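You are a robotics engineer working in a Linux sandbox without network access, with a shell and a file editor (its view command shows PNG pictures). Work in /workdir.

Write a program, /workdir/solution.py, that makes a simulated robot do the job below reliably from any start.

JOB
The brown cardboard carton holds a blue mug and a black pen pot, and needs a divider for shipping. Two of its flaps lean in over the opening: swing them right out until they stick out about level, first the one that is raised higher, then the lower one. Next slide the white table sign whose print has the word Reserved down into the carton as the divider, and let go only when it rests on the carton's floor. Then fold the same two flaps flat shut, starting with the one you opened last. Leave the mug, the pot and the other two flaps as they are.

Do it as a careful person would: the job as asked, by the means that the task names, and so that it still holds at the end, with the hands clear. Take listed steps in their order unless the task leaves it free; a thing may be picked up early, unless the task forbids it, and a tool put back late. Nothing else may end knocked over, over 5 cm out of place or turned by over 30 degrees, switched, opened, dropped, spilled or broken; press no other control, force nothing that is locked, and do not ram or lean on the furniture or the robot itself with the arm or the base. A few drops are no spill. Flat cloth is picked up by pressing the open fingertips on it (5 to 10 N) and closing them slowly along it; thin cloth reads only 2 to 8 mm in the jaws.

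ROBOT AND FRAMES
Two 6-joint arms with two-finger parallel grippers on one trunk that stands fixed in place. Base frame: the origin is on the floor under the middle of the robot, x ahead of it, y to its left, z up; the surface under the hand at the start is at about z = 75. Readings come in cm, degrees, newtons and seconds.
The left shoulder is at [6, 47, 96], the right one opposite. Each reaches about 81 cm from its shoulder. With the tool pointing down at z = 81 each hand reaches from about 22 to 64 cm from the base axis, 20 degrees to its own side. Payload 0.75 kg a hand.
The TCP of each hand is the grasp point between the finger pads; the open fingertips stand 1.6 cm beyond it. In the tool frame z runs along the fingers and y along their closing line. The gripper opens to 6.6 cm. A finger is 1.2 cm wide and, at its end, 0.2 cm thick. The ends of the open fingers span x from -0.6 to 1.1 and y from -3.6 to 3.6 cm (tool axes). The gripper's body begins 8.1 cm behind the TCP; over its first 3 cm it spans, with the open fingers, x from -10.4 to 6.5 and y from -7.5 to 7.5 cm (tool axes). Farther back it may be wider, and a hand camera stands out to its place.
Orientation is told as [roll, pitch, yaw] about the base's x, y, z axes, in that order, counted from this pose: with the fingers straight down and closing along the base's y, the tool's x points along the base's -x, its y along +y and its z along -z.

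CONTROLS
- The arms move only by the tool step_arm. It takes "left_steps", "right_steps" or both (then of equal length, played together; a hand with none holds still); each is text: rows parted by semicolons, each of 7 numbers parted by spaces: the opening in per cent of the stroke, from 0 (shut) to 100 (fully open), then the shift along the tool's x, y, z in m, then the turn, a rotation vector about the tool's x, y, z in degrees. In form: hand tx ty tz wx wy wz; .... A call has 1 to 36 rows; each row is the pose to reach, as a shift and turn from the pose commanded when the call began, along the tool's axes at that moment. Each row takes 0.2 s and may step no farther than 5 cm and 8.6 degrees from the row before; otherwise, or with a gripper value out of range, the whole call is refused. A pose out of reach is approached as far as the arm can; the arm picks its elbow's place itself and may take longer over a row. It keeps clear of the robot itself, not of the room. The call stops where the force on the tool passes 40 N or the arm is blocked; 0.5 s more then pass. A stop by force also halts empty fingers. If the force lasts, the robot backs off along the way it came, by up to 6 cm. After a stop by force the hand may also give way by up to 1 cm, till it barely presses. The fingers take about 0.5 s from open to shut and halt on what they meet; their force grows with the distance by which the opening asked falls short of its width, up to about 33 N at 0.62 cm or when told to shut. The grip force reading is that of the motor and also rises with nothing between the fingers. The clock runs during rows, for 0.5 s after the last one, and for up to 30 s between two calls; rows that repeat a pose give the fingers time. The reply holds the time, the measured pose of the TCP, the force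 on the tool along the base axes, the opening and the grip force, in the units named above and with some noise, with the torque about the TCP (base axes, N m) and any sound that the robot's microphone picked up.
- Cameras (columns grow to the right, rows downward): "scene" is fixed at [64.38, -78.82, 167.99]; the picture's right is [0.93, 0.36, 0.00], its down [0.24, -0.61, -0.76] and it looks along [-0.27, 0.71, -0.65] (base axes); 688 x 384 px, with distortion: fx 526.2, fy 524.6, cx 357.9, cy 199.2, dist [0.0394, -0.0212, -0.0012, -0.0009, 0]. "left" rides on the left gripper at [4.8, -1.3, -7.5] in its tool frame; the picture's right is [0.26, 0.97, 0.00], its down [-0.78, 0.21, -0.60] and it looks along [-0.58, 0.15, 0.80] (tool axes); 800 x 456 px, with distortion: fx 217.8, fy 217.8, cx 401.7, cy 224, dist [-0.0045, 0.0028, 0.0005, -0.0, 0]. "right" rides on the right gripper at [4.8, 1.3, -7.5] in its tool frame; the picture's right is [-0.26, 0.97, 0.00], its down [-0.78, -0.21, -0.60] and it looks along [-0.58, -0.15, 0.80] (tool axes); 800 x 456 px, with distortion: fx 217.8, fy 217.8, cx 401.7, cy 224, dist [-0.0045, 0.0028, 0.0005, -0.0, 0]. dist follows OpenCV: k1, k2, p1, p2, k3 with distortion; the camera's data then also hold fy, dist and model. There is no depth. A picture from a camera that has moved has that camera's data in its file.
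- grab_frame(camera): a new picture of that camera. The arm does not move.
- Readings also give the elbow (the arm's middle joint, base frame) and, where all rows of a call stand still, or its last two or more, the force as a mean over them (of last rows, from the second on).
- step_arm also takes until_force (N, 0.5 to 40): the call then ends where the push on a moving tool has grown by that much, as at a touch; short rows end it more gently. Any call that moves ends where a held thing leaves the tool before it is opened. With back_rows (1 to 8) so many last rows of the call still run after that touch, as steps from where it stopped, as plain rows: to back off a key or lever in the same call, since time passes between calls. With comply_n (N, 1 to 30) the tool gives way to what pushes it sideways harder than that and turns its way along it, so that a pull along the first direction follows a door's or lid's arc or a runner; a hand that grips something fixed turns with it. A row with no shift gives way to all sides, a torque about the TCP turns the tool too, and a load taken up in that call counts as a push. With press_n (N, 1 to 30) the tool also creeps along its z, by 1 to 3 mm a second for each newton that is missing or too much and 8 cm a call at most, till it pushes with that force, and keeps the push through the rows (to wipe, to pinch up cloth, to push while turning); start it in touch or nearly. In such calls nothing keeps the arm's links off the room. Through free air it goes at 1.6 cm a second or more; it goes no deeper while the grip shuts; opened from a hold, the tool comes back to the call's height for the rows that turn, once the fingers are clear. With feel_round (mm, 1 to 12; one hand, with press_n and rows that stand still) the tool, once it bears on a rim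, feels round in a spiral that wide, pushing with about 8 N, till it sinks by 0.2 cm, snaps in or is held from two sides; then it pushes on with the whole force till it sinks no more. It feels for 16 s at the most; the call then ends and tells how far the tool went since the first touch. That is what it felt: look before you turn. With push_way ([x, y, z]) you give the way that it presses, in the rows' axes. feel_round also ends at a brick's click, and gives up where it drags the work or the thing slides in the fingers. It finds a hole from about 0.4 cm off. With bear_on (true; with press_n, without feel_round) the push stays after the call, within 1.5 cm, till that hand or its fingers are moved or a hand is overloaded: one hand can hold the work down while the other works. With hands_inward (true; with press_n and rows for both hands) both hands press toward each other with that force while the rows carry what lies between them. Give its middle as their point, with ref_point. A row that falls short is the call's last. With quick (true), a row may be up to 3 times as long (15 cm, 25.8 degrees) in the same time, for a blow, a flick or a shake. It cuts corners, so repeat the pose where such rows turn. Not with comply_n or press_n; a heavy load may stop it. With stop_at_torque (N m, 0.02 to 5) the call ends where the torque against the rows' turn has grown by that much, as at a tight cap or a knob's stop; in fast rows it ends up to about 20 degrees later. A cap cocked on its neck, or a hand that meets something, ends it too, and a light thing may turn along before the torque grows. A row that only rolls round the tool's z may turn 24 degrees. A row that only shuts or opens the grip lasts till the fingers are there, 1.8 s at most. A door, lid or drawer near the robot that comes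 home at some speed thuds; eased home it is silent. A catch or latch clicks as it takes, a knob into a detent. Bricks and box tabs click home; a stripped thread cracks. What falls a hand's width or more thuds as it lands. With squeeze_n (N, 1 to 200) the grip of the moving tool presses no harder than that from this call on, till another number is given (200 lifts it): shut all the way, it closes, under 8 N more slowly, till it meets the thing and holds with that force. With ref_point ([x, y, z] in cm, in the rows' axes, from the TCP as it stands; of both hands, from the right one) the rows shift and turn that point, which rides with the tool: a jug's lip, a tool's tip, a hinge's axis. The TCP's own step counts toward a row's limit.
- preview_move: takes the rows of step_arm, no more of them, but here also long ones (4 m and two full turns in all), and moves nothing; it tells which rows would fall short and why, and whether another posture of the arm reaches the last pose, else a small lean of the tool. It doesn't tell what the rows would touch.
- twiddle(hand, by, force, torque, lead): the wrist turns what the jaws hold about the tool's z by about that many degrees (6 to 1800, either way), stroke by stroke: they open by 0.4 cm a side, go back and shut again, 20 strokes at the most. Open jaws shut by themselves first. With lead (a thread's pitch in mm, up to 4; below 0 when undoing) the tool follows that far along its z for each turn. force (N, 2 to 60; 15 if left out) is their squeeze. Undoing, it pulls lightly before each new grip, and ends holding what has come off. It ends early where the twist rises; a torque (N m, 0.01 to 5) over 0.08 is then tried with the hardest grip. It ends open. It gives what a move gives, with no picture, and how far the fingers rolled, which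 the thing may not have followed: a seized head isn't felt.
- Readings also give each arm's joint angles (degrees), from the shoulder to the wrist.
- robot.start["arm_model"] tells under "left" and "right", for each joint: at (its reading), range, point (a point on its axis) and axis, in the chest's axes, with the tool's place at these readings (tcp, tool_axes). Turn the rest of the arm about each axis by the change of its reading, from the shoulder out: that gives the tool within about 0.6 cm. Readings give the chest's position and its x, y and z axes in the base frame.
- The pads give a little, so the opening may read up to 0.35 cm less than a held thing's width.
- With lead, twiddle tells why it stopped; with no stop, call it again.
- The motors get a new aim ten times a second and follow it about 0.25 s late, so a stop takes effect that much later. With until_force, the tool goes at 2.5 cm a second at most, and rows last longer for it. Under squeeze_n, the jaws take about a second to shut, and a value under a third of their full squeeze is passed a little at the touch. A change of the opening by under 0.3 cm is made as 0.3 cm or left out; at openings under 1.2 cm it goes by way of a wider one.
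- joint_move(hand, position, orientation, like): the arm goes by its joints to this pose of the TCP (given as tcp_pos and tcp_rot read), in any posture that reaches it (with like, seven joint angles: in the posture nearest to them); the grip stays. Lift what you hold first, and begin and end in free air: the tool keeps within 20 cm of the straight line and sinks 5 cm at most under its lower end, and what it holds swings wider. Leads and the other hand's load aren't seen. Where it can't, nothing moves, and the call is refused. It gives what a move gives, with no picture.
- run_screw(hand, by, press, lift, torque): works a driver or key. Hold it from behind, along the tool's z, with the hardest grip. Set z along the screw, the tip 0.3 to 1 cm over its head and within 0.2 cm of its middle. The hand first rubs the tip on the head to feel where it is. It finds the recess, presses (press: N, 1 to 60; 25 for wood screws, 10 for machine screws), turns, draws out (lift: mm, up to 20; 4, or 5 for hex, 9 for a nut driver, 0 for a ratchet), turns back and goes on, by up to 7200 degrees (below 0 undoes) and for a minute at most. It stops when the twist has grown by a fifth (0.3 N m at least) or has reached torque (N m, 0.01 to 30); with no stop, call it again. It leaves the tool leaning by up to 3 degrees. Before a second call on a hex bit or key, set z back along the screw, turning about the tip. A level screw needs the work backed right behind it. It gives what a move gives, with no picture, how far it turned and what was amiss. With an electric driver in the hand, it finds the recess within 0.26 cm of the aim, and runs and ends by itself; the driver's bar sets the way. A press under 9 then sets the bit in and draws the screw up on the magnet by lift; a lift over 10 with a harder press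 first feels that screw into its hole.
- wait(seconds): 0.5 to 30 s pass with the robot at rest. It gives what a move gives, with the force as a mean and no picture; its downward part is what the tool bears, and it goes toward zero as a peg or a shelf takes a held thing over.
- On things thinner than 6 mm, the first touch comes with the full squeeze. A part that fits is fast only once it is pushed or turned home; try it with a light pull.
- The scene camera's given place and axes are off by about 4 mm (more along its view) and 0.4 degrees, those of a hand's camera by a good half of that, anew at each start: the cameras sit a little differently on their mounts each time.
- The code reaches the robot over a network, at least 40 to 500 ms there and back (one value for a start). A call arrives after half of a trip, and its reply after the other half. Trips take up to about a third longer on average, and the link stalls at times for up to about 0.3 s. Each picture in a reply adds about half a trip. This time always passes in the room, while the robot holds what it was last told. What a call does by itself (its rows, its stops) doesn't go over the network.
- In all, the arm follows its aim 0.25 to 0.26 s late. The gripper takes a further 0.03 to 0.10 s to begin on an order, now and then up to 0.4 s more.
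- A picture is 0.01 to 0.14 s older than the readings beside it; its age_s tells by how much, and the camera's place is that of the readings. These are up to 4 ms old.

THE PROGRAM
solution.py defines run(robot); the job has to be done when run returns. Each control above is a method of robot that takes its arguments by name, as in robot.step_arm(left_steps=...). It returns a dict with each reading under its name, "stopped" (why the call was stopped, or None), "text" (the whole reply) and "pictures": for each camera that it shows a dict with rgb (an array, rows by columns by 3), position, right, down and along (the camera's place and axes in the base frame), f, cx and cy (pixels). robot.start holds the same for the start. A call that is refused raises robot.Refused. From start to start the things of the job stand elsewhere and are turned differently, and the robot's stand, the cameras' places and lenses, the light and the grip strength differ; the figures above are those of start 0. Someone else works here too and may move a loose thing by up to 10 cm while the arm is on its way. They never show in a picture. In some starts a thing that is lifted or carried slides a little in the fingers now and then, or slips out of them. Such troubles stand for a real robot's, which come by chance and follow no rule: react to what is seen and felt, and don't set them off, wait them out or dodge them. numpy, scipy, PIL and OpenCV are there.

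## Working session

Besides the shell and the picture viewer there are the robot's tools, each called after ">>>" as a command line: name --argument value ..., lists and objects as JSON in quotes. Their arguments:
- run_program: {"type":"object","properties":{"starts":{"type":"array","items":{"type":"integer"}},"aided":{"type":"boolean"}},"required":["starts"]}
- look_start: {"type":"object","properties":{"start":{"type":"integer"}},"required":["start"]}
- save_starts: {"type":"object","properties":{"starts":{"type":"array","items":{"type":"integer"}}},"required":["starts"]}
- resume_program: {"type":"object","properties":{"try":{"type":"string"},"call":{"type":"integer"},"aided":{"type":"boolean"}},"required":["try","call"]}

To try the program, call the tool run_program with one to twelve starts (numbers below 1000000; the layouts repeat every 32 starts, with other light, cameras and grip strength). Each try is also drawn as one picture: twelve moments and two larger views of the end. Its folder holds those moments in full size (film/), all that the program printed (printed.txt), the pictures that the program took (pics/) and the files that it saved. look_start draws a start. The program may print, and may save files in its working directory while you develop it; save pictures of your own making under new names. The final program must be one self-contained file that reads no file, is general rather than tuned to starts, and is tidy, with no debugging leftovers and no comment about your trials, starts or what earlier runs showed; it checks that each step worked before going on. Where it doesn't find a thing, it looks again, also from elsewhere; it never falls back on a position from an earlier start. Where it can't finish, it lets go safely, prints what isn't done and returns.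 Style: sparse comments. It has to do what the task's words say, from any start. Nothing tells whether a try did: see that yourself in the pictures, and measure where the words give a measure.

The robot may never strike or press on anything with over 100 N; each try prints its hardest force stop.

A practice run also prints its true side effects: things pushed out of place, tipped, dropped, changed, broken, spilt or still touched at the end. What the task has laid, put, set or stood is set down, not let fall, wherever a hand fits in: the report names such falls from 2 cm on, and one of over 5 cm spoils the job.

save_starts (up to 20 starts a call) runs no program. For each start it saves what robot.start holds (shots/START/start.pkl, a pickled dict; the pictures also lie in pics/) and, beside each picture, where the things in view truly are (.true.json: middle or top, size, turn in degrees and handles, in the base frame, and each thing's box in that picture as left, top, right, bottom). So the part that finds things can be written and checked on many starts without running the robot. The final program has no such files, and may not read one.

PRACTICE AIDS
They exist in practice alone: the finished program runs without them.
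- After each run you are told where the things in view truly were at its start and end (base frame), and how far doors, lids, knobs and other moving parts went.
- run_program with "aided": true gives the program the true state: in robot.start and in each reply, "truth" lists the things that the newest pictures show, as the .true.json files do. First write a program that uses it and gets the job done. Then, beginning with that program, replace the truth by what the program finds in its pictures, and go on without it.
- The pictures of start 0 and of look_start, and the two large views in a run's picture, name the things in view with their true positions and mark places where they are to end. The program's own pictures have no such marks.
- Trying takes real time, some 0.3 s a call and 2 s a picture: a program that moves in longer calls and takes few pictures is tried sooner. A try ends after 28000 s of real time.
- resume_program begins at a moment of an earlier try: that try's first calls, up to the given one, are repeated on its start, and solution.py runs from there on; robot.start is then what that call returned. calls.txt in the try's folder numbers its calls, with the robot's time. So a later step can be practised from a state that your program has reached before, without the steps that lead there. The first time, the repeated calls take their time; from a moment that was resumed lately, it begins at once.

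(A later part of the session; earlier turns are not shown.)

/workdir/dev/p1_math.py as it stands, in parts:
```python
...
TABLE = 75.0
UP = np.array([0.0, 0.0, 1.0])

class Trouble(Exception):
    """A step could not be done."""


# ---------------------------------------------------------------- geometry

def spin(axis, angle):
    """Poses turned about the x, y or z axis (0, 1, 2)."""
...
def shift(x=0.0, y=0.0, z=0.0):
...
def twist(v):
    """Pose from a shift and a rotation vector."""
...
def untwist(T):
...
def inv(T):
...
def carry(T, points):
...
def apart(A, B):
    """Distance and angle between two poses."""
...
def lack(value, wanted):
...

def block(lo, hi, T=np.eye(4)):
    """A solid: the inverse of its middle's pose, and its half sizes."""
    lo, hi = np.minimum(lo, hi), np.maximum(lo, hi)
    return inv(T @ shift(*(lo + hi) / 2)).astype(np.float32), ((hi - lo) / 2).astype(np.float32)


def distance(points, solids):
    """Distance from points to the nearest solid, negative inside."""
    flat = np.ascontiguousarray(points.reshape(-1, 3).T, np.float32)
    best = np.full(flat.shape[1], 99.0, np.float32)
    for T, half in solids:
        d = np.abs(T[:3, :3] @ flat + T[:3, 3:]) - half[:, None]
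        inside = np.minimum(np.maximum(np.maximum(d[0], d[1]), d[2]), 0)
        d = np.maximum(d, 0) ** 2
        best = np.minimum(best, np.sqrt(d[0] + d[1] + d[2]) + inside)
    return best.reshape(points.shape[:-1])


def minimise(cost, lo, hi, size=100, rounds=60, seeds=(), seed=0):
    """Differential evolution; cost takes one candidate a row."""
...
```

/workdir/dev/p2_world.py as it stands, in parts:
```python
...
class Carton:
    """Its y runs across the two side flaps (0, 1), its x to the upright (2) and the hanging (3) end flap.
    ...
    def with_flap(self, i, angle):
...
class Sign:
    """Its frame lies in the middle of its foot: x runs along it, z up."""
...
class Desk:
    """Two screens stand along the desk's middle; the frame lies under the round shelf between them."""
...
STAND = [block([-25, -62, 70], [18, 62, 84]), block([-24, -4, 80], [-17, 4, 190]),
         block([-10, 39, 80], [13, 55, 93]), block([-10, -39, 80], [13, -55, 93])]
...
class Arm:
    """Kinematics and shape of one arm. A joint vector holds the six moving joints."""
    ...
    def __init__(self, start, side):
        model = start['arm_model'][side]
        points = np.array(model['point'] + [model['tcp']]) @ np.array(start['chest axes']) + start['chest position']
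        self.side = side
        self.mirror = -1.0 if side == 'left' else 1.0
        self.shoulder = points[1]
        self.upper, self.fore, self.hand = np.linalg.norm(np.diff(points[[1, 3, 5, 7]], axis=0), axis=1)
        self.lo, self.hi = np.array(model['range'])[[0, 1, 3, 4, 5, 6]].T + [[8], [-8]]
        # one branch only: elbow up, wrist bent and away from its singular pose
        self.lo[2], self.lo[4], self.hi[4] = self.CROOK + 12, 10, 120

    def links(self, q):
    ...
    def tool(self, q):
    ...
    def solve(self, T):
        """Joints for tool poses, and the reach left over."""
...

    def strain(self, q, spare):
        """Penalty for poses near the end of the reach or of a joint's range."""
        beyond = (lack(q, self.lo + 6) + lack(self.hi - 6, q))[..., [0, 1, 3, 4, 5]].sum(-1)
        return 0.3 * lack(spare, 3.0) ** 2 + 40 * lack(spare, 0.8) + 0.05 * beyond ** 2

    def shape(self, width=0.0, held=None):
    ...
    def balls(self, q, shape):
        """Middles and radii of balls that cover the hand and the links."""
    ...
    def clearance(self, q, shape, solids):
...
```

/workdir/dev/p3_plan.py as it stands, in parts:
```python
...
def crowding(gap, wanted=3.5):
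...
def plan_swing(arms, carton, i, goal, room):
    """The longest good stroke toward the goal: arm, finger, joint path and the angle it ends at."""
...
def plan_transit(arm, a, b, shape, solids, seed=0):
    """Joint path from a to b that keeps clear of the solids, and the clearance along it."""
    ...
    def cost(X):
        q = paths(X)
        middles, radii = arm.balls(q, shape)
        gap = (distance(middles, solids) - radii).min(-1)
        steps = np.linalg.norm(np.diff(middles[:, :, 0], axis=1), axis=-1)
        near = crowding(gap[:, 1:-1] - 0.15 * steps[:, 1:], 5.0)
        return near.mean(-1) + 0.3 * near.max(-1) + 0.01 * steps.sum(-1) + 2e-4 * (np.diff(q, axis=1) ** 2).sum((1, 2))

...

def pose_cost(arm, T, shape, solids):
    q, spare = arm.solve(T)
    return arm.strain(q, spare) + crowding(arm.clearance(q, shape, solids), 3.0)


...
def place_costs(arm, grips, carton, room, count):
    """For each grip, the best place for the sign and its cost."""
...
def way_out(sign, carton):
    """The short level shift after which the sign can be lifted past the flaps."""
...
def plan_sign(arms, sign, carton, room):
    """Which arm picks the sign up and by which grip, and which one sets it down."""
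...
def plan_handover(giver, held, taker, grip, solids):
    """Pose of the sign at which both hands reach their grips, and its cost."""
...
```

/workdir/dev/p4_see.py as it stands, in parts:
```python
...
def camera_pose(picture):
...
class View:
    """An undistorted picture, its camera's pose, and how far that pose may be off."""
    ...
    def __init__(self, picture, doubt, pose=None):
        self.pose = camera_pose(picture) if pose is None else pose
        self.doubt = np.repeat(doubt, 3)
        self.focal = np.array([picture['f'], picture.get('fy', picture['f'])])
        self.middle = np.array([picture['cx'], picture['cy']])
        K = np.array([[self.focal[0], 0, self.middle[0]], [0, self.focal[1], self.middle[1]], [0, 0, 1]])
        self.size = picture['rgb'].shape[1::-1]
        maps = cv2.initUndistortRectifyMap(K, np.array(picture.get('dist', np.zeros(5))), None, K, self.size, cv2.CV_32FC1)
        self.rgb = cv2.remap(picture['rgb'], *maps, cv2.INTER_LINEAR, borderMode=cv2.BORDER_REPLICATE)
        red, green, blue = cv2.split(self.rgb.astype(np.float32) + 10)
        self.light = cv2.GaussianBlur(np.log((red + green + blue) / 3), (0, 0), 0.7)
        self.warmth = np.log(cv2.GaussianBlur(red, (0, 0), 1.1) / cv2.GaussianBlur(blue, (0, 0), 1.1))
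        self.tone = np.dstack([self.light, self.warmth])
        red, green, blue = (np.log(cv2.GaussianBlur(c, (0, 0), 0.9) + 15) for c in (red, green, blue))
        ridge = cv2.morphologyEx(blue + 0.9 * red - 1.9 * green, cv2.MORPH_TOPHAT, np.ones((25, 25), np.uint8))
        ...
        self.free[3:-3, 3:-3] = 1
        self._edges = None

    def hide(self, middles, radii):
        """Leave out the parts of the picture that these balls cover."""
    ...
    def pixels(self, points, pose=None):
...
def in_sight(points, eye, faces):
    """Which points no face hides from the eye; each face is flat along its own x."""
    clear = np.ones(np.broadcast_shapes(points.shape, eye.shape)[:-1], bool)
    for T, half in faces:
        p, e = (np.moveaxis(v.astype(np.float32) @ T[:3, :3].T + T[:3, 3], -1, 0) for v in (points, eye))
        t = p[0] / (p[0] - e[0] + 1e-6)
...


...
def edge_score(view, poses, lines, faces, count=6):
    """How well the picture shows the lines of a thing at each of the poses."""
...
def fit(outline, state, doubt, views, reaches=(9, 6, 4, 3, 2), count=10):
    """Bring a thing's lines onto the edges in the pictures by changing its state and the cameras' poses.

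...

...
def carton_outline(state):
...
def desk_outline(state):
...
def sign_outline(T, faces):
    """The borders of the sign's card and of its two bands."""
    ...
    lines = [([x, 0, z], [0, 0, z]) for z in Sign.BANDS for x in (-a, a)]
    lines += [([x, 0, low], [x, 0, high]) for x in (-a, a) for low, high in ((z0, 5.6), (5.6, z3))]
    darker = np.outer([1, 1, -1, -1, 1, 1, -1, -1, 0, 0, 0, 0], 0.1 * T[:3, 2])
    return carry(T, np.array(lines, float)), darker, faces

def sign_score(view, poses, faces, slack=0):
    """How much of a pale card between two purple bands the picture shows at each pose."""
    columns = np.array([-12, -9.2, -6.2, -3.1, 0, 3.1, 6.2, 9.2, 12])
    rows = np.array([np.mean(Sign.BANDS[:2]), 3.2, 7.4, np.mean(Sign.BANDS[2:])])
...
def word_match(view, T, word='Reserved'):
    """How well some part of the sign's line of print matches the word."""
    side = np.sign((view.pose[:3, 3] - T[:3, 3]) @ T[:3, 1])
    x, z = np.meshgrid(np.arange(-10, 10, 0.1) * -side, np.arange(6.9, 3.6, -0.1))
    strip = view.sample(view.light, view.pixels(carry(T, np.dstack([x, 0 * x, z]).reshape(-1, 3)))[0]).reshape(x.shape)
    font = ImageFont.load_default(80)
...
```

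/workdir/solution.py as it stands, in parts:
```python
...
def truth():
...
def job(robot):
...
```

View /workdir/pics/o.png

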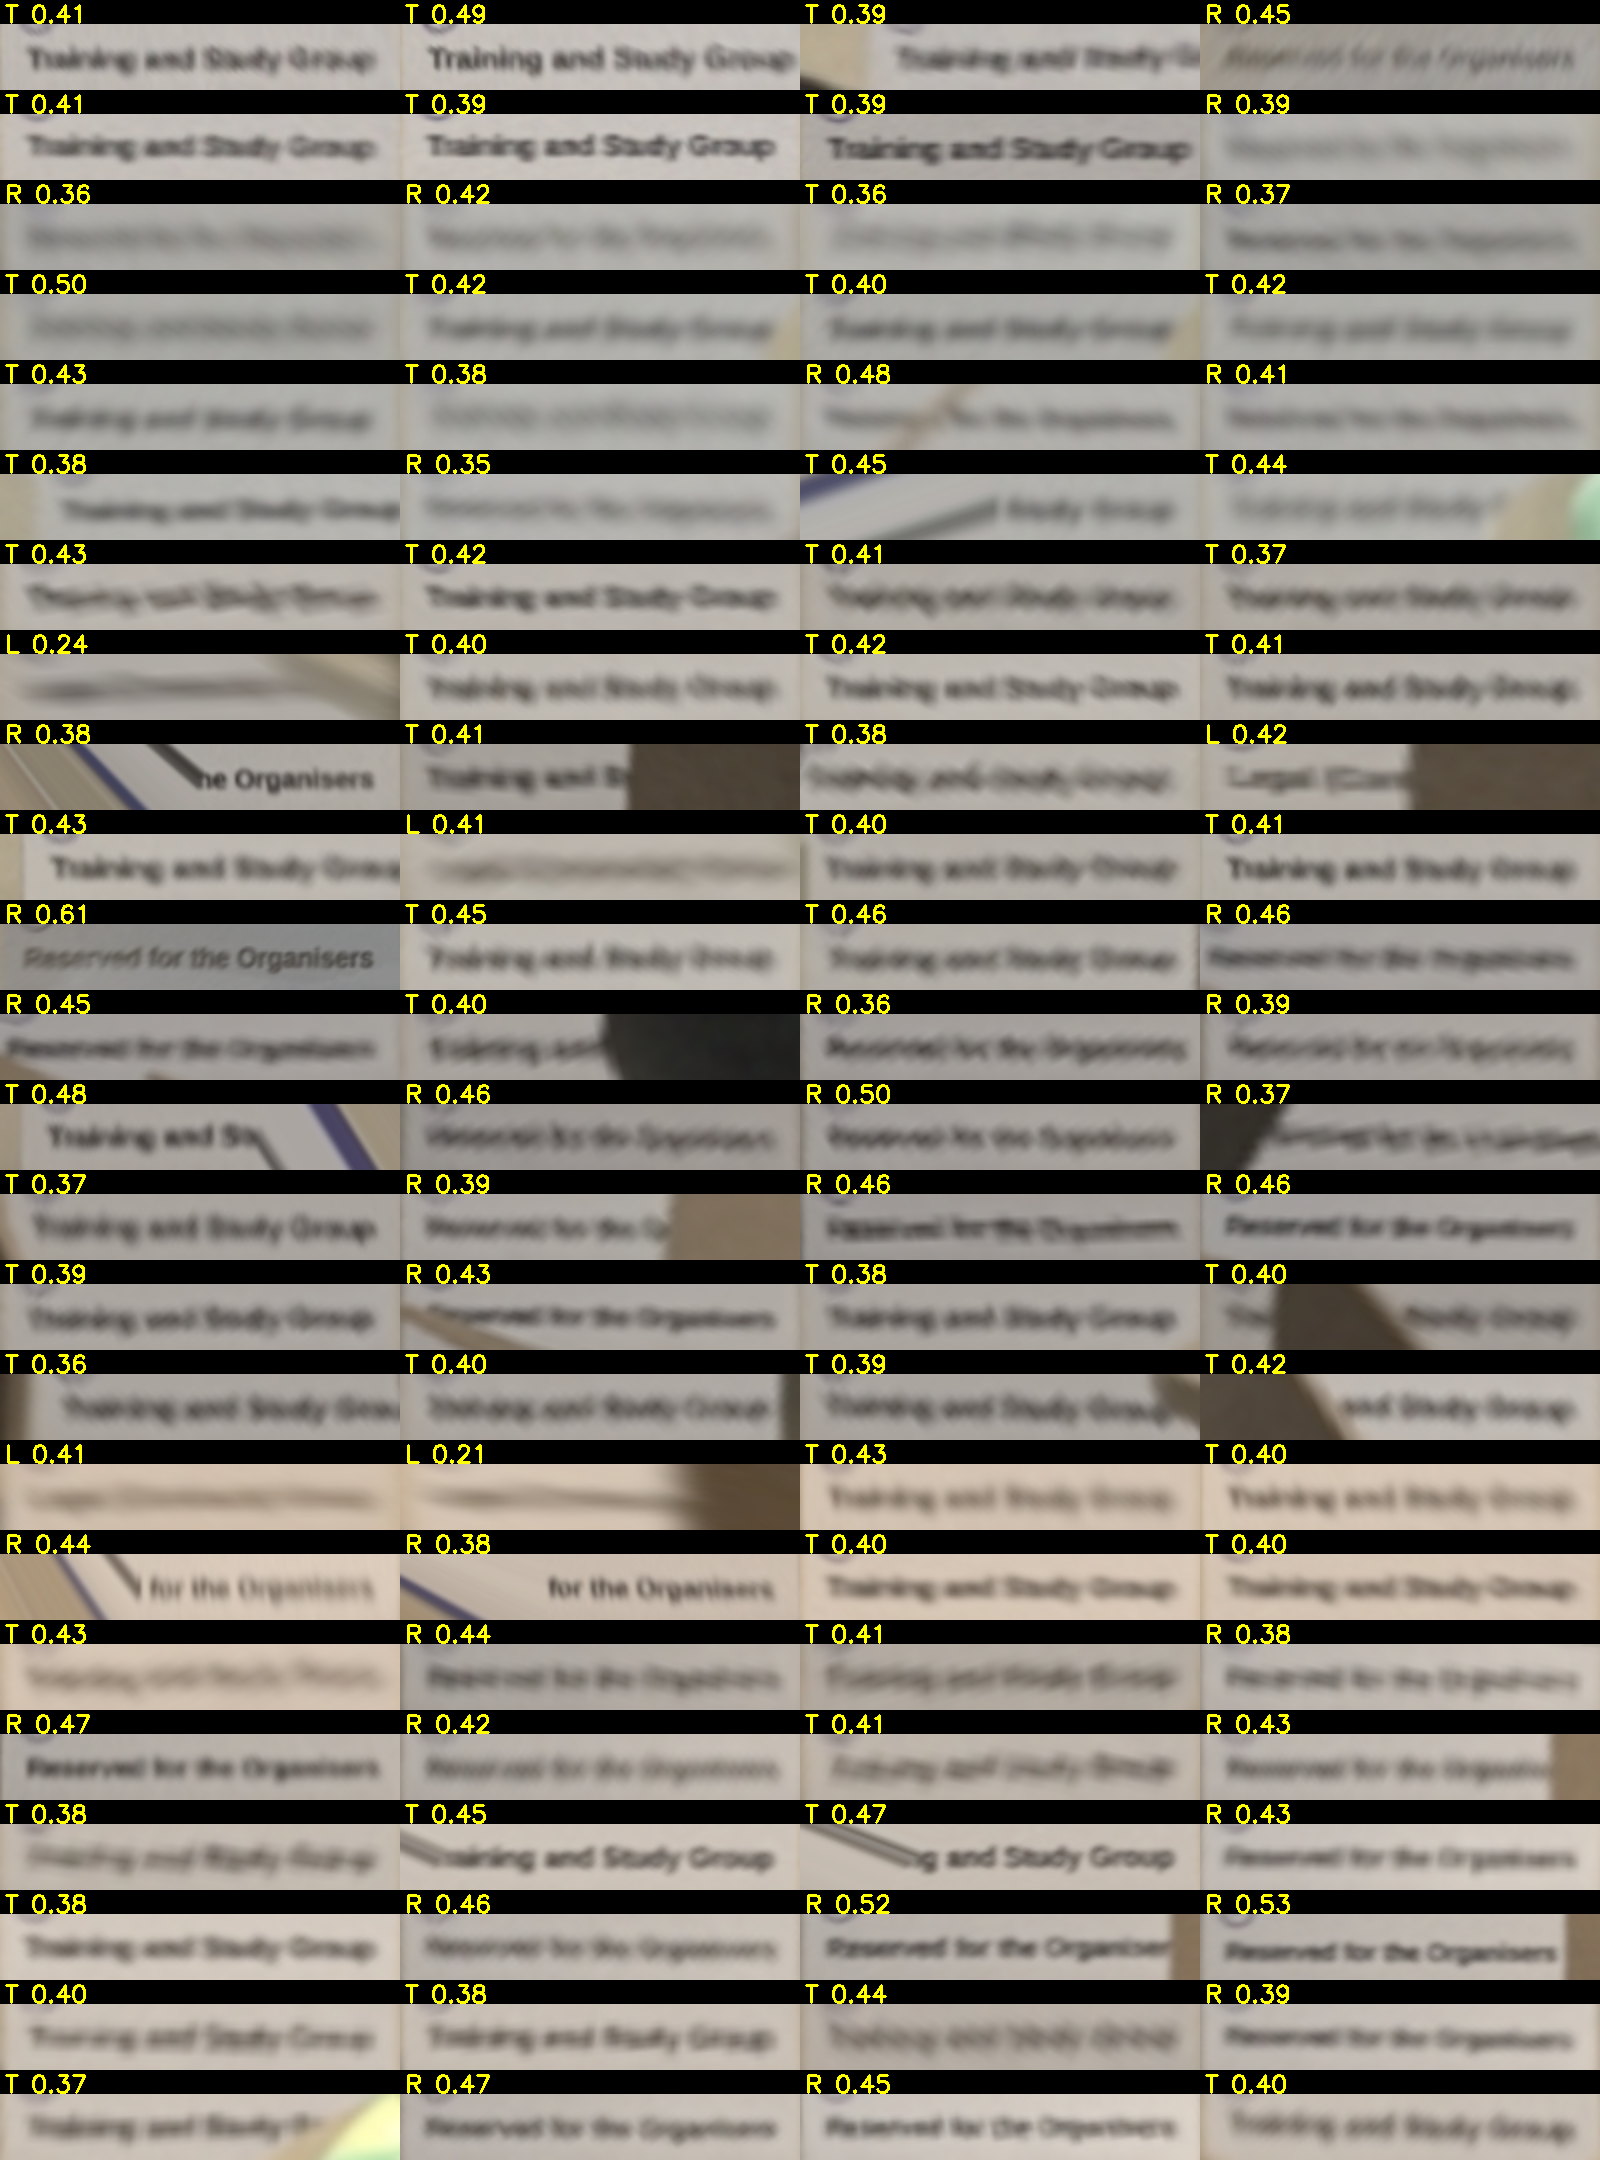

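```bash
cd /workdir; python3 - <<'E'
s=open('dev/p1_math.py').read()
s=s.replace('''def block(lo, hi, T=np.eye(4)):
    """A solid: the inverse of its middle's pose, and its half sizes."""
    lo, hi = np.minimum(lo, hi), np.maximum(lo, hi)
    return inv(T @ shift(*(lo + hi) / 2)).astype(np.float32), ((hi - lo) / 2).astype(np.float32)
''','''def block(lo, hi, T=np.eye(4), padding=0.0):
    """A solid: the inverse of its middle's pose, its half sizes and a rounded padding."""
    lo, hi = np.minimum(lo, hi), np.maximum(lo, hi)
    return inv(T @ shift(*(lo + hi) / 2)).astype(np.float32), ((hi - lo) / 2).astype(np.float32), float(padding)
''')
s=s.replace('''    for T, half in solids:
        d = np.abs(T[:3, :3] @ flat''','''    for T, half, padding in solids:
        d = np.abs(T[:3, :3] @ flat''').replace("+ d[2]) + inside)","+ d[2]) + inside - padding)")
s=s.replace('''class Trouble(Exception):
    """A step could not be done."""
''','''class Trouble(Exception):
    """A step could not be done."""


class Setback(Trouble):
    """Something went amiss that another look and another attempt may put right."""
''')
open('dev/p1_math.py','w').write(s)
s=open('dev/p4_see.py').read()
s=s.replace("for T, half in faces:","for T, half, _ in faces:")
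s=s.replace("columns = np.array([-12, -9.2, -6.2, -3.1, 0, 3.1, 6.2, 9.2, 12])","columns = np.array([-11, -9.4, -7.5, -4, 0, 4, 7.5, 9.4, 11])")
s=s.replace('''    lines += [([x, 0, low], [x, 0, high]) for x in (-a, a) for low, high in ((z0, 5.6), (5.6, z3))]
    darker = np.outer([1, 1, -1, -1, 1, 1, -1, -1, 0, 0, 0, 0], 0.1 * T[:3, 2])''','''    lines += [([x, 0, low], [x, 0, high]) for x in (-a, a) for low, high in ((z0, 5.6), (5.6, z3))]
    darker = np.outer([1, 1, -1, -1, 1, 1, -1, -1, 0, 0, 0, 0], 0.1 * T[:3, 2])''')
open('dev/p4_see.py','w').write(s)
s=open('dev/p2_world.py').read()
s=s.replace('''        self.lo[2], self.lo[4], self.hi[4] = self.CROOK + 12, 10, 120
''','''        self.lo[2], self.hi[2], self.lo[4], self.hi[4] = self.CROOK + 12, 155, 12, 120
''')
s=s.replace('''    def strain(self, q, spare):
        """Penalty for poses near the end of the reach or of a joint's range."""
        beyond = (lack(q, self.lo + 6) + lack(self.hi - 6, q))[..., [0, 1, 3, 4, 5]].sum(-1)
        return 0.3 * lack(spare, 3.0) ** 2 + 40 * lack(spare, 0.8) + 0.05 * beyond ** 2
''','''    def stretch(self, q):
        """How far the wrist is out from the upright axis through the shoulder."""
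        return self.upper * np.sin(np.radians(q[..., 1] + self.CROOK)) + self.fore * np.sin(np.radians(q[..., 1] + q[..., 2]))

    def strain(self, q, spare=9.0):
        """Penalty for poses near the ends of the reach or of a joint's range."""
        beyond = (lack(q, self.lo + [6, 6, -99, 6, 6, 6]) + lack(self.hi - 6, q)).sum(-1)
        return (0.3 * lack(spare, 3.0) ** 2 + 40 * lack(spare, 0.8) + 0.05 * beyond ** 2
                + 0.3 * lack(self.stretch(q), 14) ** 2)
''')
open('dev/p2_world.py','w').write(s)
s=open('dev/p3_plan.py').read()
s=s.replace("near = crowding(gap[:, 1:-1] - 0.15 * steps[:, 1:], 5.0)","near = crowding(gap[:, 1:-1] - 0.15 * steps[:, 1:], 5.0) + 0.5 * lack(arm.stretch(q[:, 1:-1]), 13) ** 2")
s=s.replace('''def pose_cost(''','''def plan_look(arm, points, far, facing, faces, solids, earlier=(), seed=0):
    """Joints from which the hand's camera sees the points past its fingers, and a cost.

    The camera should be about that far away, roughly along the facing direction or its opposite,
    and apart from its earlier places.
    """
    shape, middle = arm.shape(), points.mean(0)

    def cost(q):
        T = arm.tool(q)
        camera = T @ arm.mount
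        eye = camera[:, :3, 3]
        x, y, z = np.moveaxis(carry(inv(camera), points), -1, 0)
        x, y = x / np.maximum(z, 1), y / np.maximum(z, 1)
        out = np.minimum(4 * (lack(1.3, np.abs(x)) + lack(y, -0.9) + lack(-0.3, y)), 1) + 0.1 * np.abs(y + 0.6)
        out = np.maximum(np.minimum(out, 2), ~in_sight(points, eye[:, None], faces))
        away = np.linalg.norm(eye - middle, axis=1)
        total = (5 * out.mean(1) + 3 * np.log(away / far) ** 2 + 8 * lack(np.abs((eye - middle) @ facing) / away, 0.75) ** 2
                 + arm.strain(q, arm.solve(T)[1] - 2) + crowding(arm.clearance(q, shape, solids), 7.0)
                 + 2e-5 * ((q - arm.goal) ** 2).sum(1))
        return total + sum(1.5 * lack(np.linalg.norm(eye - place, axis=1) / far, 0.6) for place in earlier)

    lo, hi = np.maximum(arm.lo, [-70, -80, 0, -95, 25, -180]), np.minimum(arm.hi, [100, 90, 180, 95, 180, 180])
    return minimise(cost, lo, hi, 60, 50, np.random.default_rng(seed).uniform(lo, hi, (3000, 6)), seed)


def pose_cost(''')
open('dev/p3_plan.py','w').write(s)
E
cat >> dev/p4_see.py <<'E'


def on_desk(X):
    return shift(X[..., 0], X[..., 1], TABLE) @ spin(2, X[..., 2])


def grid(*ranges):
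    return np.stack(np.meshgrid(*(np.arange(*r) for r in ranges)), -1).reshape(-1, len(ranges)).astype(float)


def scores(score, X):
    return np.concatenate([score(X[k:k + 4000]) for k in range(0, len(X), 4000)])


def share(found):
    return found[:, 0].sum() / (found[:, 1].sum() + 5)


def search_carton(views, places, angles):
    """The place (x, y, yaw) at which the pictures best show a carton with about these flap angles."""
    lines, _, faces = carton_outline([0, 0, 0, *angles])
    return places[scores(lambda X: sum(edge_score(view, on_desk(X) @ shift(z=-TABLE), lines, faces) for view in views),
                         places).argmax()]


def search_flap(views, carton, i):
    """The angle at which the pictures best show flap i."""
    angles, totals = np.arange(-90, 112, 2.0), []
    for angle in angles:
        lines, _, faces = carton_outline(carton.with_flap(i, angle).state)
        totals.append(sum(edge_score(view, np.eye(4)[None], lines, faces, 10)[0] for view in views))
    return angles[np.argmax(totals)]


def turn_onto(view, carton):
    """Turn a camera whose aim is off by some degrees till its picture fits the carton."""
    lines, _, faces = carton_outline(carton.state)
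    poses = view.pose @ np.array([twist(np.r_[0, 0, 0, turn]) for turn in grid(*[(-10.5, 11, 1.5)] * 2, (-10, 11, 2))])
    view.pose = poses[edge_score(view, view.pose @ inv(poses), lines, faces, 10).argmax()]


def fit_sign(views, T, doubt, faces):
    """The sign's pose near T, the share of its lines that was found and the doubt that is left."""
    loose = np.flatnonzero(np.asarray(doubt) > 0.5)
    span = 2.0 * np.asarray(doubt)[loose]

    def poses(X):
        V = np.zeros((len(X), 6))
        V[:, loose] = X
        return T @ shift(*V[:, :3].T) @ spin(2, V[:, 5]) @ spin(1, V[:, 4]) @ spin(0, V[:, 3])

    def cost(X):
        return 0.3 * ((X / span) ** 2).sum(1) - sum(sign_score(view, poses(X), faces, 1) for view in views)

    start = poses(minimise(cost, -span, span, 60, 25, 0 * span)[0][None])[0]
    helpful = [view for view in views if sign_score(view, start[None], faces, 2)[0] > 0.8]
    if not helpful:
        return T, 0.0, np.asarray(doubt)
    state, left, cameras, found = fit(lambda v: sign_outline(T @ twist(v), faces), untwist(inv(T) @ start),
                                      np.asarray(doubt, float), helpful, (5, 4, 3, 2))
    for view, camera in zip(helpful, cameras):
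        view.fitted = camera
    return T @ twist(state), share(found), left
E
cat > dev/p5_move.py <<'E'
# ---------------------------------------------------------------- moving

class Hand(Arm):
    """An arm under control. Its joints are the true ones: the readings plus offsets that the cameras tell."""
    PARK = np.array([-10.0, -35.0, 100.0, 0.0, 110.0, -10.0])
    DOWN = spin(1, 180)

    def __init__(self, robot, side):
        super().__init__(robot.start, side)
        self.robot, self.offset, self.opening, self.held = robot, np.zeros(6), self.OPEN, None
        self.read(robot.start)
        self.mount = inv(self.tool(self.q)) @ camera_pose(robot.start['pictures'][side])
        self.goal, self.way, self.trim = self.q, np.zeros(6), np.zeros(6)

    def read(self, reply):
        T = shift(*reply[self.side + '_tcp_pos'])
        T[:3, :3] = Rotation.from_euler('xyz', reply[self.side + '_tcp_rot'], degrees=True).as_matrix()
        self.reading = T @ self.DOWN
        self.q = np.delete(reply[self.side + '_joint angles'], 2) + self.offset
        self.width, self.force = reply[self.side + '_width'], np.array(reply[self.side + '_contact_force'])

    def recalibrate(self, offset):
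        self.q, self.goal, self.offset = self.q + offset - self.offset, self.goal + offset - self.offset, offset

    def body(self):
        return self.shape(self.opening if self.held is None else 0.4, self.held)

    def solids(self):
        return [block(middle, middle, padding=radius) for middle, radius in zip(*self.balls(self.q, self.shape(self.width)))]

    def command(self, q):
        """Joints to ask for so that the soft arm, with its sag and friction, ends up at q."""
        out = self.stretch(q)
        sag = np.array([0, 0.033 * out - 0.25, 0.33, 0, 0, 0])
        friction = np.array([0.2, 0.4 + 0.013 * out, 0.38, 0.18, 0.22, 0.18])
        return q - self.offset - sag + friction * self.way + self.trim

    def anchor(self):
        """Give an absolute command, so that the pose from which rows count is known."""
        joints = self.command(self.goal)
        self.aim = self.tool(joints)
        turn = Rotation.from_matrix((self.aim @ self.DOWN)[:3, :3]).as_euler('xyz', degrees=True)
        try:
            self.read(self.robot.joint_move(hand=self.side, position=self.aim[:3, 3].tolist(), orientation=turn.tolist(),
                                            like=np.insert(joints, 2, 0).tolist()))
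        except self.robot.Refused:
            self.aim = self.reading

    def send(self, commands, **options):
        """Play rows of joints. Returns why the call ended early, if it did."""
        poses = self.tool(np.array(commands))
        rows = ['%.1f %.5f %.5f %.5f %.3f %.3f %.3f' % (100 * self.opening / self.OPEN, *v[:3] / 100, *v[3:])
                for v in map(untwist, inv(self.aim) @ poses)]
        reply = self.robot.step_arm(**{self.side + '_steps': ';'.join(rows)}, **options)
        self.read(reply)
        self.aim = poses[-1]
        short = 'out of reach' in reply['text']
        if reply['stopped'] or short:
            self.aim, self.goal, self.way, self.trim = self.reading, self.q, np.zeros(6), np.zeros(6)
            if not reply['stopped']:
                self.anchor()
            return reply['stopped'] or 'a pose was out of reach'

    def follow(self, path, pace=3.0, **options):
        """Go along a joint path by about pace cm a row. Returns why it ended early, if it did."""
        path = np.vstack([self.goal, path])
        T = self.tool(path)
        far, turn = np.transpose([apart(a, b) for a, b in zip(T, T[1:])])
        time = np.max([far / pace, turn / min(5.0, 2.2 * pace), np.abs(np.diff(path, axis=0)).max(1) / 7], 0)
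        time = np.r_[0, np.cumsum(time + 1e-6)]
        beats = np.linspace(0, time[-1], int(np.ceil(time[-1])) + 1)[1:]
        steps = np.transpose([np.interp(beats, time, joint) for joint in path.T])
        for k in range(0, len(steps), 28):
            commands = []
            for q in steps[k:k + 28]:
                self.way += np.clip((q - self.goal) / 0.15, np.maximum(-1 - self.way, -1.2), np.minimum(1 - self.way, 1.2))
                self.goal = q
                commands.append(self.command(q))
            stopped = self.send(commands, **options)
            if stopped:
                return stopped

    def move(self, path, pace=3.0):
        stopped = self.follow(path, pace)
        if stopped:
            raise Setback('the %s arm was stopped: %s' % (self.side, stopped))

    def line(self, T):
        """Joint path that takes the tool straight to T."""
        here = self.tool(self.goal)
        v = untwist(inv(here) @ T)
        return self.solve(np.array([here @ twist(v * t) for t in np.linspace(0, 1, 9)[1:]]))[0]

    def go(self, q, solids, pace=3.0):
        """Go to the joints q by a way that keeps clear of the solids."""
        if np.abs(q - self.goal).max() < 0.5:
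            return
        best = None
        for seed in range(4):
            path, gap = plan_transit(self, self.goal, q, self.body(), solids, seed)
            margin = gap.min() - min(gap[0] - 0.3, gap[-1] - 0.3, 2.5)
            if best is None or margin > best[0]:
                best = margin, path
            if margin > 0:
                break
        if best[0] < -2.0:
            raise Setback('the %s arm has no free way' % self.side)
        self.trim = np.zeros(6)
        self.move(best[1], pace)

    def settle(self):
        """Trim the command till the joints are where they should be."""
        for _ in range(3):
            far, turn = apart(self.tool(self.q), self.tool(self.goal))
            if far < 0.3 and turn < 1.0:
                break
            error = self.q - self.goal
            off = np.abs(error) > 0.2
            self.way = np.where(off, -np.sign(error), self.way)
            self.trim = np.clip(self.trim - 0.8 * error * off, -1.5, 1.5)
            self.send([self.command(self.goal)] * 2)

    def jaws(self, opening):
        if opening != self.opening:
            self.opening = opening
            self.send([self.command(self.goal)] * 4)
E
cat > dev/p6_job.py <<'E'
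# ---------------------------------------------------------------- the job

class Job:
    OPEN = (98.0, 72.0)            # level; the second flap's fold goes no farther
    LEANING = (-45, -45, 3, 128)   # the flaps as the job describes them, to begin a search from
    STANDING = (2.0, 2.0, 0.05, 0.1, 0.1, 6.0)

    def __init__(self, robot):
        self.robot = robot
        self.hands = [Hand(robot, 'left'), Hand(robot, 'right')]
        self.scene, self.calibrated = camera_pose(robot.start['pictures']['scene']), False
        self.carton = self.desk = self.sign = None
        self.looks = 0

    # ---- what is known

    def other(self, hand):
        return self.hands[hand is self.hands[0]]

    def holder(self):
        return next((hand for hand in self.hands if hand.held is not None), None)

    def sign_pose(self):
        holder = self.holder()
        return self.sign if holder is None else holder.tool(holder.q) @ holder.held

    def room(self):
        """Fixed obstacles; what has not been seen yet is given a wide berth."""
        solids = STAND + (self.desk.solids() if self.desk else [block([64, -200, 0], [200, 200, 110])])
        if self.sign is None:
            solids = solids + [block([0, -200, 0], [200, 200, TABLE + Sign.HEIGHT if self.carton else 104])]
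        return solids

    def solids(self, hand):
        solids, other = self.room() + (self.carton.solids() if self.carton else []), self.other(hand)
        if self.sign is not None and hand.held is None:
            solids += Sign.solids(self.sign_pose())
        if self.carton and np.abs(other.goal - other.offset - Hand.PARK).max() > 10:
            solids += other.solids()
        return solids

    def faces(self):
        return self.carton.faces() + (self.desk.faces() if self.desk else [])

    # ---- looking

    def view(self, hand=None):
        """A new picture from that hand's camera or else from the scene camera."""
        name = hand.side if hand else 'scene'
        picture = self.robot.grab_frame(camera=name)['pictures'][name]
        if hand is None:
            view = View(picture, (0.15, 0.1) if self.calibrated else (0.4, 0.4), self.scene)
        else:
            view = View(picture, (0.35, 0.7) if self.calibrated else (1.5, 3.0), hand.tool(hand.q) @ hand.mount)
            view.joints = hand.q - hand.offset
        view.hand = hand
        for each in self.hands:
            view.hide(*each.balls(each.q, each.shape(each.width)))
        return view

    def go(self, hand, q):
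        hand.go(q, self.solids(hand), 3.0 if hand.held is None else 2.0)

    def park(self, hand):
        self.go(hand, Hand.PARK + hand.offset)

    def look(self, hands, points, far, facing=UP, earlier=(), faces=None):
        """Take a picture of the points with whichever of the hands can do it best."""
        self.looks += 1
        places = [view.pose[:3, 3] for view in earlier]
        plans = [plan_look(hand, points, far, facing, self.faces() if faces is None else faces, self.solids(hand), places, self.looks)
                 for hand in hands]
        best = np.argmin([cost for _, cost in plans])
        hand = hands[best]
        self.go(hand, plans[best][0])
        hand.opening = 0.0
        hand.send([hand.command(hand.goal)] * 3)
        return self.view(hand)

    def look_at_carton(self, hand, earlier=()):
        corners = grid((-12, 13, 24), (-12, 13, 24), (6, 19, 12))
        return self.look([hand], carry(self.carton.pose, corners), 45, UP, earlier, [])

    def look_at_sign(self, hands, T, earlier=(), far=26):
        return self.look(hands, carry(T, grid((-10, 11, 10), (0, 1), (1.5, 11, 8.5))), far, T[:3, 1], earlier)

    def desk_spots(self):
        """Patches of the desk to look at in turn, each with the hand on its side."""
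        for y, x in ((25, 45), (-20, 48), (55, 45), (-55, 45), (15, 58), (30, 32), (-25, 32), (0, 40)):
            yield self.hands[y < 0], grid((-10, 11, 20), (-18, 19, 18), (0, 1)) + [x, y, TABLE + 5]

    def find_carton(self):
        spots, view = self.desk_spots(), self.view()
        while True:
            place = search_carton([view], grid((28, 74, 2), (-56, 40, 2), (0, 360, 5)), self.LEANING)
            carton = Carton(*place, *self.LEANING)
            if view.hand:
                turn_onto(view, carton)
            for i in (0, 1):
                carton = carton.with_flap(i, search_flap([view], carton, i))
            state, _, _, found = fit(carton_outline, carton.state, np.array([3, 3, 6, 6, 6, 3, 3.0]), [view])
            if share(found) > 0.7 and found[0, 0] > 50:
                self.carton = Carton(*state)
                return
            hand, spot = next(spots, (None, None))
            if hand is None:
                raise Trouble('the carton was not found')
            self.park(self.other(hand))
            view = self.look([hand], spot, 45, faces=[])

    def calibrate(self):
        """Find the joints' offsets and the scene camera's true pose from pictures of the carton."""
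        views = [self.view()]
        for hand in self.hands:
            good = []
            for _ in range(6):
                view = self.look_at_carton(hand, [view for view in views if view.hand is hand])
                turn_onto(view, self.carton)
                _, _, (view.pose,), found = fit(carton_outline, self.carton.state, np.array([1e-3] * 3 + [2] * 4), [view])
                if share(found) > 0.7 and found[0, 0] > 35:
                    good.append(view)
                    views.append(view)
                if len(good) == 3:
                    break
            self.park(hand)
        views[0].doubt = np.repeat([1.5, 1.5], 3)
        state, _, cameras, _ = fit(carton_outline, self.carton.state, np.array([1e-3] * 3 + [3] * 4), views, (6, 4, 3, 2))
        rim = shift(z=Carton.HEIGHT)
        measured = inv(np.array(cameras)) @ Carton(*state).pose @ rim
        doubt = np.r_[3, 3, 3, [0.4] * 6, [0.6, 0.6, 0.6, 3, 3, 3] * 2]

        def poses(x):
            offsets = dict(zip(self.hands, x[9:].reshape(2, 6)))
            return [view.hand.tool(view.joints + offsets[view.hand]) @ view.hand.mount if view.hand
                    else self.scene @ twist(x[3:9]) for view in views]

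        def misfit(x):
            expected = inv(np.array(poses(x))) @ on_desk(state[:3] + x[:3]) @ rim
            errors = np.array([untwist(T) for T in inv(measured) @ expected]) / [0.4, 0.4, 0.4, 0.9, 0.9, 0.9]
            return np.r_[x / doubt, (errors / (1 + (errors / 3) ** 2) ** 0.25).ravel()]

        x = least_squares(misfit, 0 * doubt).x
        for view, pose in zip(views, poses(x)):
            view.pose, view.doubt = pose, np.repeat([0.35, 0.7], 3)
        for hand, offset in zip(self.hands, x[9:].reshape(2, 6)):
            hand.recalibrate(offset)
        self.carton = Carton(*state[:3] + x[:3], *state[3:])
        self.scene = views[0].pose = self.carton.pose @ rim @ inv(measured[0])
        self.calibrated = True
        return views

    def find_desk(self, views):
        lines, _, faces = desk_outline([0, 0, 0])
        places = grid((60, 110, 1.0), (-70, 10, 1.0), (0, 1))
        totals = scores(lambda X: sum(edge_score(view, on_desk(X) @ shift(z=-TABLE), lines, faces) for view in views), places)
        self.desk = Desk(*fit(desk_outline, places[totals.argmax()], np.array([2, 2, 0.5]), views, (5, 4, 3))[0])

    def sign_candidates(self, views, places):
        """Poses of standing signs in the pictures, the clearest first."""
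        places = places[distance(on_desk(places)[:, :3, 3] + 5 * UP, self.carton.solids()) > 2]
        faces = self.faces()
        totals = scores(lambda X: sum(np.maximum(sign_score(view, on_desk(X), faces, 3), -0.5) for view in views), places)
        for _ in range(3):
            place = places[totals.argmax()]
            if totals.max() < 1.0:
                return
            totals[np.hypot(*(places - place)[:, :2].T) < 9] = -9
            T, found, left = fit_sign(views, on_desk(place), self.STANDING, faces)
            if found > 0.6:
                yield T

    def inspect_sign(self, T, legible):
        """Look at a standing sign from close by. Returns its pose and how well it shows the word."""
        views, match = [], 0.0
        for _ in range(3):
            view = self.look_at_sign([hand for hand in self.hands if np.linalg.norm(T[:3, 3] - hand.shoulder) < 95], T, views)
            views.append(view)
            for T in self.sign_candidates([view], grid((-12, 13, 1.2), (-12, 13, 1.2), (0, 180, 6)) + [*T[:2, 3], 0]):
                T, found, left = fit_sign(views + [self.view()], T, self.STANDING, self.faces())
                match = max(match, word_match(view, T))
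                if found > 0.75 and left[:2].max() < 0.8 and match >= legible:
                    return T, match
                break
            self.park(self.other(view.hand))
        return (T, match) if match else (None, 0.0)

    def find_sign(self, views):
        """Search the part of the desk that the arms reach for the sign with the word on it."""
        places = grid((20, 85, 1.2), (-80, 80, 1.2), (0, 180, 6))
        places = places[(places[:, 0] < self.desk.pose[0, 3] - 3) & (np.hypot(places[:, 0], np.abs(places[:, 1]) - 47) < 82)]
        spots, read = self.desk_spots(), []
        while True:
            for T in self.sign_candidates(views, places):
                if all(apart(T, known)[0] > 8 for known, _ in read):
                    T, match = self.inspect_sign(T, 0.6)
                    if T is not None:
                        read.append((T, match))
                    if match >= 0.6:
                        self.sign = T
                        return
            hand, spot = next(spots, (None, None))
            if hand is None:
                break
            self.park(self.other(hand))
            views = [self.view(), self.look([hand], spot, 40)]
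        if not read:
            raise Trouble('the sign was not found')
        self.sign = max(read, key=lambda pair: pair[1])[0]

    def track_carton(self, views, flap=None):
        """Update the carton from the pictures; it may have been moved. Returns whether they show it well."""
        best = None
        for far in (0, 13):
            carton = self.carton
            if far:
                near = grid((-far, far + 1, 1.5), (-far, far + 1, 1.5), (-32, 33, 4)) + carton.state[:3]
                carton = Carton(*search_carton(views, near, carton.angles), *carton.angles)
            if flap is not None:
                carton = carton.with_flap(flap, search_flap(views, carton, flap))
            state, left, _, found = fit(carton_outline, carton.state, np.array([1.5, 1.5, 3, 4, 4, 2, 2.0]), views, (6, 4, 3, 2))
            if best is None or found[:, 0].sum() > 1.1 * best[2][:, 0].sum():
                best = state, left, found
            if share(found) > 0.78:
                break
        state, left, found = best
        good = share(found) > 0.65 and found[:, 0].sum() > 40 and (flap is None or left[3 + flap] < 2.5)
        if good:
            self.carton = Carton(*state)
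        return good

    def see_carton(self, hand, flap=None):
        views = []
        for _ in range(4):
            views.append(self.look_at_carton(hand, views))
            if self.track_carton(views + [self.view()], flap):
                return
            self.park(hand)
            hand = self.other(hand) if self.other(hand).held is None else hand
        raise Trouble('the carton cannot be made out')

    def survey(self):
        for hand in self.hands:
            hand.anchor()
            self.park(hand)
        self.find_carton()
        views = self.calibrate()
        self.find_desk(views)
        self.find_sign(views)

    # ---- the flaps

    def stroke(self, i, goal):
        """One stroke of flap i toward the goal. Returns the hand that made it."""
        before = self.carton
        _, hand, finger, path, end = plan_swing(self.hands, before, i, goal, self.room() + Sign.solids(self.sign))
        self.park(self.other(hand))
        hand.jaws(Arm.OPEN * abs(finger))
        self.go(hand, path[0])
        hand.settle()
        self.track_carton([self.view(), self.view(hand)])
        if np.hypot(*(self.carton.state - before.state)[:2]) > 1.5:
            return hand
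        self.carton = before.with_flap(i, max(end, -90))
        stopped = hand.follow(path[1:-3], 1.5) or hand.follow(path[-3:-1], 0.3)
        if stopped:
            self.carton = before.with_flap(i, np.interp(np.abs(path - hand.q).sum(1).argmin(), [1, 25], [before.angles[i], end]))
        else:
            hand.move(path[-1:], 1.0)
        return hand

    def swing(self, i, goal, slack):
        for _ in range(8):
            if (goal - self.carton.angles[i]) * np.sign(goal) < slack:
                return
            self.see_carton(self.stroke(i, goal - 1.5 * (goal < 0)), i)
        raise Trouble('a flap stays at %.0f degrees' % self.carton.angles[i])

    # ---- the sign

    def see_held(self, holder):
        """Measure how the sign sits in the hand, with the other hand's camera. Returns its pose."""
        views, T = [], self.sign_pose()
        for _ in range(3):
            views.append(self.look_at_sign([self.other(holder)], T, views, 30))
            T, found, left = fit_sign(views + [self.view()], T, (1.5, 0.45, 1.5, 1.5, 7.0, 1.5), self.faces())
            if found > 0.7 and left[4] < 2.5:
                holder.held = inv(holder.tool(holder.q)) @ T
                break
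        return T

    def grasp(self, hand, T):
        """From its place in front of the grip pose T, take hold of the sign."""
        hand.move(hand.line(T), 1.0)
        hand.settle()
        hand.jaws(0.0)
        if not 0.12 < hand.width < 1.0:
            hand.jaws(Arm.OPEN)
            hand.move(hand.line(T @ shift(z=-6)), 1.5)
            raise Setback('the fingers missed the sign')

    def pick(self):
        self.sign = self.inspect_sign(self.sign, 0)[0]
        _, hand, grip, placer, last_grip = plan_sign(self.hands, self.sign, self.carton, self.room())
        self.park(self.other(hand))
        hand.jaws(Arm.OPEN)
        self.go(hand, hand.solve(self.sign @ grip @ shift(z=-6))[0])
        hand.settle()
        self.grasp(hand, self.sign @ grip)
        hand.held = inv(hand.tool(hand.q)) @ self.sign
        hand.move(hand.line(shift(z=0.6) @ hand.tool(hand.goal)), 0.5)
        hand.move(hand.line(way_out(self.sign, self.carton) @ hand.tool(hand.goal)), 1.0)
        hand.move(hand.line(shift(z=2.5) @ hand.tool(hand.goal)), 1.0)
        return hand, placer, last_grip

    def hand_over(self, giver, taker, grip):
        T = plan_handover(giver, giver.held, taker, grip, self.room() + self.carton.solids())[0]
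        self.go(giver, giver.solve(T @ inv(giver.held))[0])
        T = self.see_held(giver)
        taker.jaws(Arm.OPEN)
        self.go(taker, taker.solve(T @ grip @ shift(z=-7))[0])
        taker.settle()
        self.grasp(taker, T @ grip)
        giver.held, taker.held = None, inv(taker.tool(taker.q)) @ T
        giver.jaws(4.0)
        giver.move(giver.line(giver.tool(giver.goal) @ shift(z=-6)), 1.5)
        self.see_held(taker)
        self.park(giver)

    def insert(self, hand):
        self.track_carton([self.view()])
        place = place_costs(hand, inv(hand.held)[None], self.carton, self.room(), 3000)[0][0]
        T = place @ inv(hand.held)
        self.go(hand, hand.solve(shift(z=3) @ T)[0])
        hand.settle()
        hand.move(hand.line(shift(z=1.5) @ T), 0.5)
        for z in np.arange(1.0, -2.1, -0.5):
            hand.move(hand.line(shift(z=z) @ T), 0.5)
            print('down', z, hand.tool(hand.q)[:3, 3] - T[:3, 3], hand.force)
        hand.jaws(3.5)
        hand.held, self.sign = None, on_desk(np.r_[place[:2, 3], np.degrees(np.arctan2(place[1, 0], place[0, 0]))]) @ shift(z=Carton.FLOOR)
        hand.move(hand.line(T @ shift(z=-5)), 1.0)

    def place_sign(self):
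        hand, placer, grip = self.pick()
        if placer is not hand:
            self.hand_over(hand, placer, grip)
        self.insert(placer)
        self.see_carton(placer)

    def run(self):
        self.survey()
        order = np.argsort(-self.carton.angles[:2])
        for i in order:
            self.swing(i, self.OPEN[i], 4.0)
        self.place_sign()
        for i in order[::-1]:
            self.swing(i, -90.0, 3.0)
        for hand in self.hands:
            self.park(hand)


def run(robot):
    Job(robot).run()
E
cat > dev/dbg.py <<'E'


# ---- development harness
import pickle, time, traceback, functools
np.set_printoptions(linewidth=200, precision=1, suppress=True)
class Spy:
    def __init__(s, robot):
        s.r = robot; s.start = robot.start; s.Refused = robot.Refused; s.n = 0; s.t = 0; s.truth = {}; s.note(robot.start)
    def note(s, r):
        s.t = r.get('t', s.t)
        for t in r.get('truth', []) or []:
            if t['name'] == 'table sign' and t['centre'][0] > 78: continue
            s.truth[t['name']] = t
    def __getattr__(s, k):
        def call(**kw):
            s.n += 1
            r = getattr(s.r, k)(**kw); s.note(r)
            extra = [l for l in r['text'].split('\n') if not l.startswith(('t:', 'left_', 'right_', 'chest', 'left joints', 'right joints'))]
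            if k != 'grab_frame' and (r['stopped'] or extra): print('  !! call', s.n, k, extra)
            return r
        return call
VIEWS = []; EVENTS = []
def vs_truth(job):
    t = job.robot.truth; out = ''
    if 'carton near flap' in t and 'carton far flap' in t and job.carton:
        a, b = np.array(t['carton near flap']['pivot']), np.array(t['carton far flap']['pivot'])
        e = job.carton.state[:3] - [*((a + b) / 2)[:2], np.degrees(np.arctan2(*(b - a)[[1, 0]])) - 90]; e[2] = (e[2] + 180) % 360 - 180
        out += ' dC %s true %s' % (e, [t['carton %s flap' % k]['now'] for k in ('near', 'far', 'wall') if 'carton %s flap' % k in t])
    if 'table sign' in t and job.sign is not None:
        g = t['table sign']; S = job.sign_pose(); c = carry(S, np.array([[0, 0, 5.4]]))[0]
        out += ' dS %s yaw %.0f tilt %.0f/%s' % (c - g['centre'], (np.degrees(np.arctan2(S[1, 0], S[0, 0])) - g['yaw'] + 90) % 180 - 90, np.degrees(np.arccos(min(1, S[2, 2]))), g['tilt'])
    return out
def wrap(name):
    f = getattr(Job, name)
    @functools.wraps(f)
    def g(job, *a, **k):
        t0 = time.time(); r = 'raised'
        try:
            r = f(job, *a, **k); return r
        finally:
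            C = job.carton.state if job.carton else None
            show = r if isinstance(r, (bool, np.bool_, str)) else getattr(r, 'side', '')
            print('%4d %4.0fs %s%s %s C %s%s [%.0fs]' % (job.robot.n, job.robot.t, name, tuple(round(x) for x in a if isinstance(x, (int, float, np.integer))), show, C, vs_truth(job), time.time() - t0))
            EVENTS.append(dict(n=job.robot.n, name=name, carton=C, sign=job.sign_pose(), desk=job.desk and job.desk.pose, offsets=[h.offset for h in job.hands], q=[h.q for h in job.hands], held=[h.held for h in job.hands], truth=dict(job.robot.truth)))
            if name == 'calibrate': print('     offsets', [h.offset for h in job.hands], 'scene', untwist(inv(camera_pose(job.robot.start['pictures']['scene'])) @ job.scene), len(r))
            if name == 'find_desk': print('     desk', job.desk.pose[:2, 3])
    setattr(Job, name, g)
for _n in WRAP if 'WRAP' in globals() else [n for n in 'find_carton calibrate find_desk find_sign inspect_sign track_carton stroke see_held grasp pick hand_over insert recover check_sign'.split() if hasattr(Job, n)]: wrap(_n)
_view = Job.view
def view(job, hand=None):
    v = _view(job, hand)
    VIEWS.append(dict(n=job.robot.n, cam=hand.side if hand else 'scene', pose=v.pose, doubt=v.doubt, q=[h.q for h in job.hands], width=[h.width for h in job.hands], carton=job.carton and job.carton.state, sign=job.sign_pose(), truth=dict(job.robot.truth)))
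    return v
Job.view = view
def spy(name, fmt):
    f = globals()[name]
    def g(*a, **k):
        r = f(*a, **k); print('       ', name, fmt(r, a)); return r
    globals()[name] = g
spy('word_match', lambda r, a: '%.2f' % r)
spy('fit_sign', lambda r, a: '%s share %.2f left %s' % (untwist(r[0]), r[1], r[2]))
spy('plan_swing', lambda r, a: 'cost %.1f %s finger %d to %.0f' % (r[0], r[1].side, r[2], r[4]))
spy('plan_sign', lambda r, a: 'cost %.1f %s %s %s %s' % (r[0], r[1].side, r[2][:3, 3], r[3].side, r[4] is not None and r[4][:3, 3]))
spy('plan_handover', lambda r, a: '%s cost %.1f' % (untwist(r[0]), r[1]))
_run = run
def run(robot):
    try: _run(Spy(robot))
    except Exception: print(traceback.format_exc()[-1200:])
    finally: pickle.dump((VIEWS, EVENTS), open('log.pkl', 'wb'))
E
cat > build.sh <<'E'
#!/bin/bash
cd /workdir
python3 - "$@" <<'P'
import sys
parts=[open('dev/%s.py'%n).read().rstrip('\n')+'\n' for n in 'p1_math p2_world p3_plan p4_see p5_move p6_job'.split()]
s='\n\n'.join(parts)
open('dev/all.py','w').write(s)
if 'final' not in sys.argv: s+=open('dev/dbg.py').read()
open('solution.py','w').write(s)
P
python3 -m pyflakes dev/all.py 2>/dev/null; python3 -c "import ast;ast.parse(open('solution.py').read())"
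E
cat > t.sh <<'E'
#!/bin/bash
cd /workdir; cat dev/p1_math.py dev/p2_world.py dev/p3_plan.py dev/p4_see.py dev/p5_move.py dev/p6_job.py dev/util.py dev/$1.py > /tmp/t_$1.py; python3 /tmp/t_$1.py "${@:2}"
E
chmod +x build.sh; python3 - <<'E'
s=open('/workdir/dev/p4_see.py').read()
s=s.replace("""    side = np.sign((view.pose[:3, 3] - T[:3, 3]) @ T[:3, 1])""","""    side = np.sign((view.pose[:3, 3] - T[:3, 3]) @ T[:3, 1])""")
s=s.replace("view.pixels(carry(T, np.dstack([x, 0 * x, z]).reshape(-1, 3)))[0]).reshape(x.shape)","view.pixels(carry(T, np.dstack([x, 0 * x, z])), view.fitted)[0])")
s=s.replace("        self._edges = None\n","        self.fitted = self._edges = None\n")
open('/workdir/dev/p4_see.py','w').write(s)
E
./build.sh
```

```text
(no output)
```

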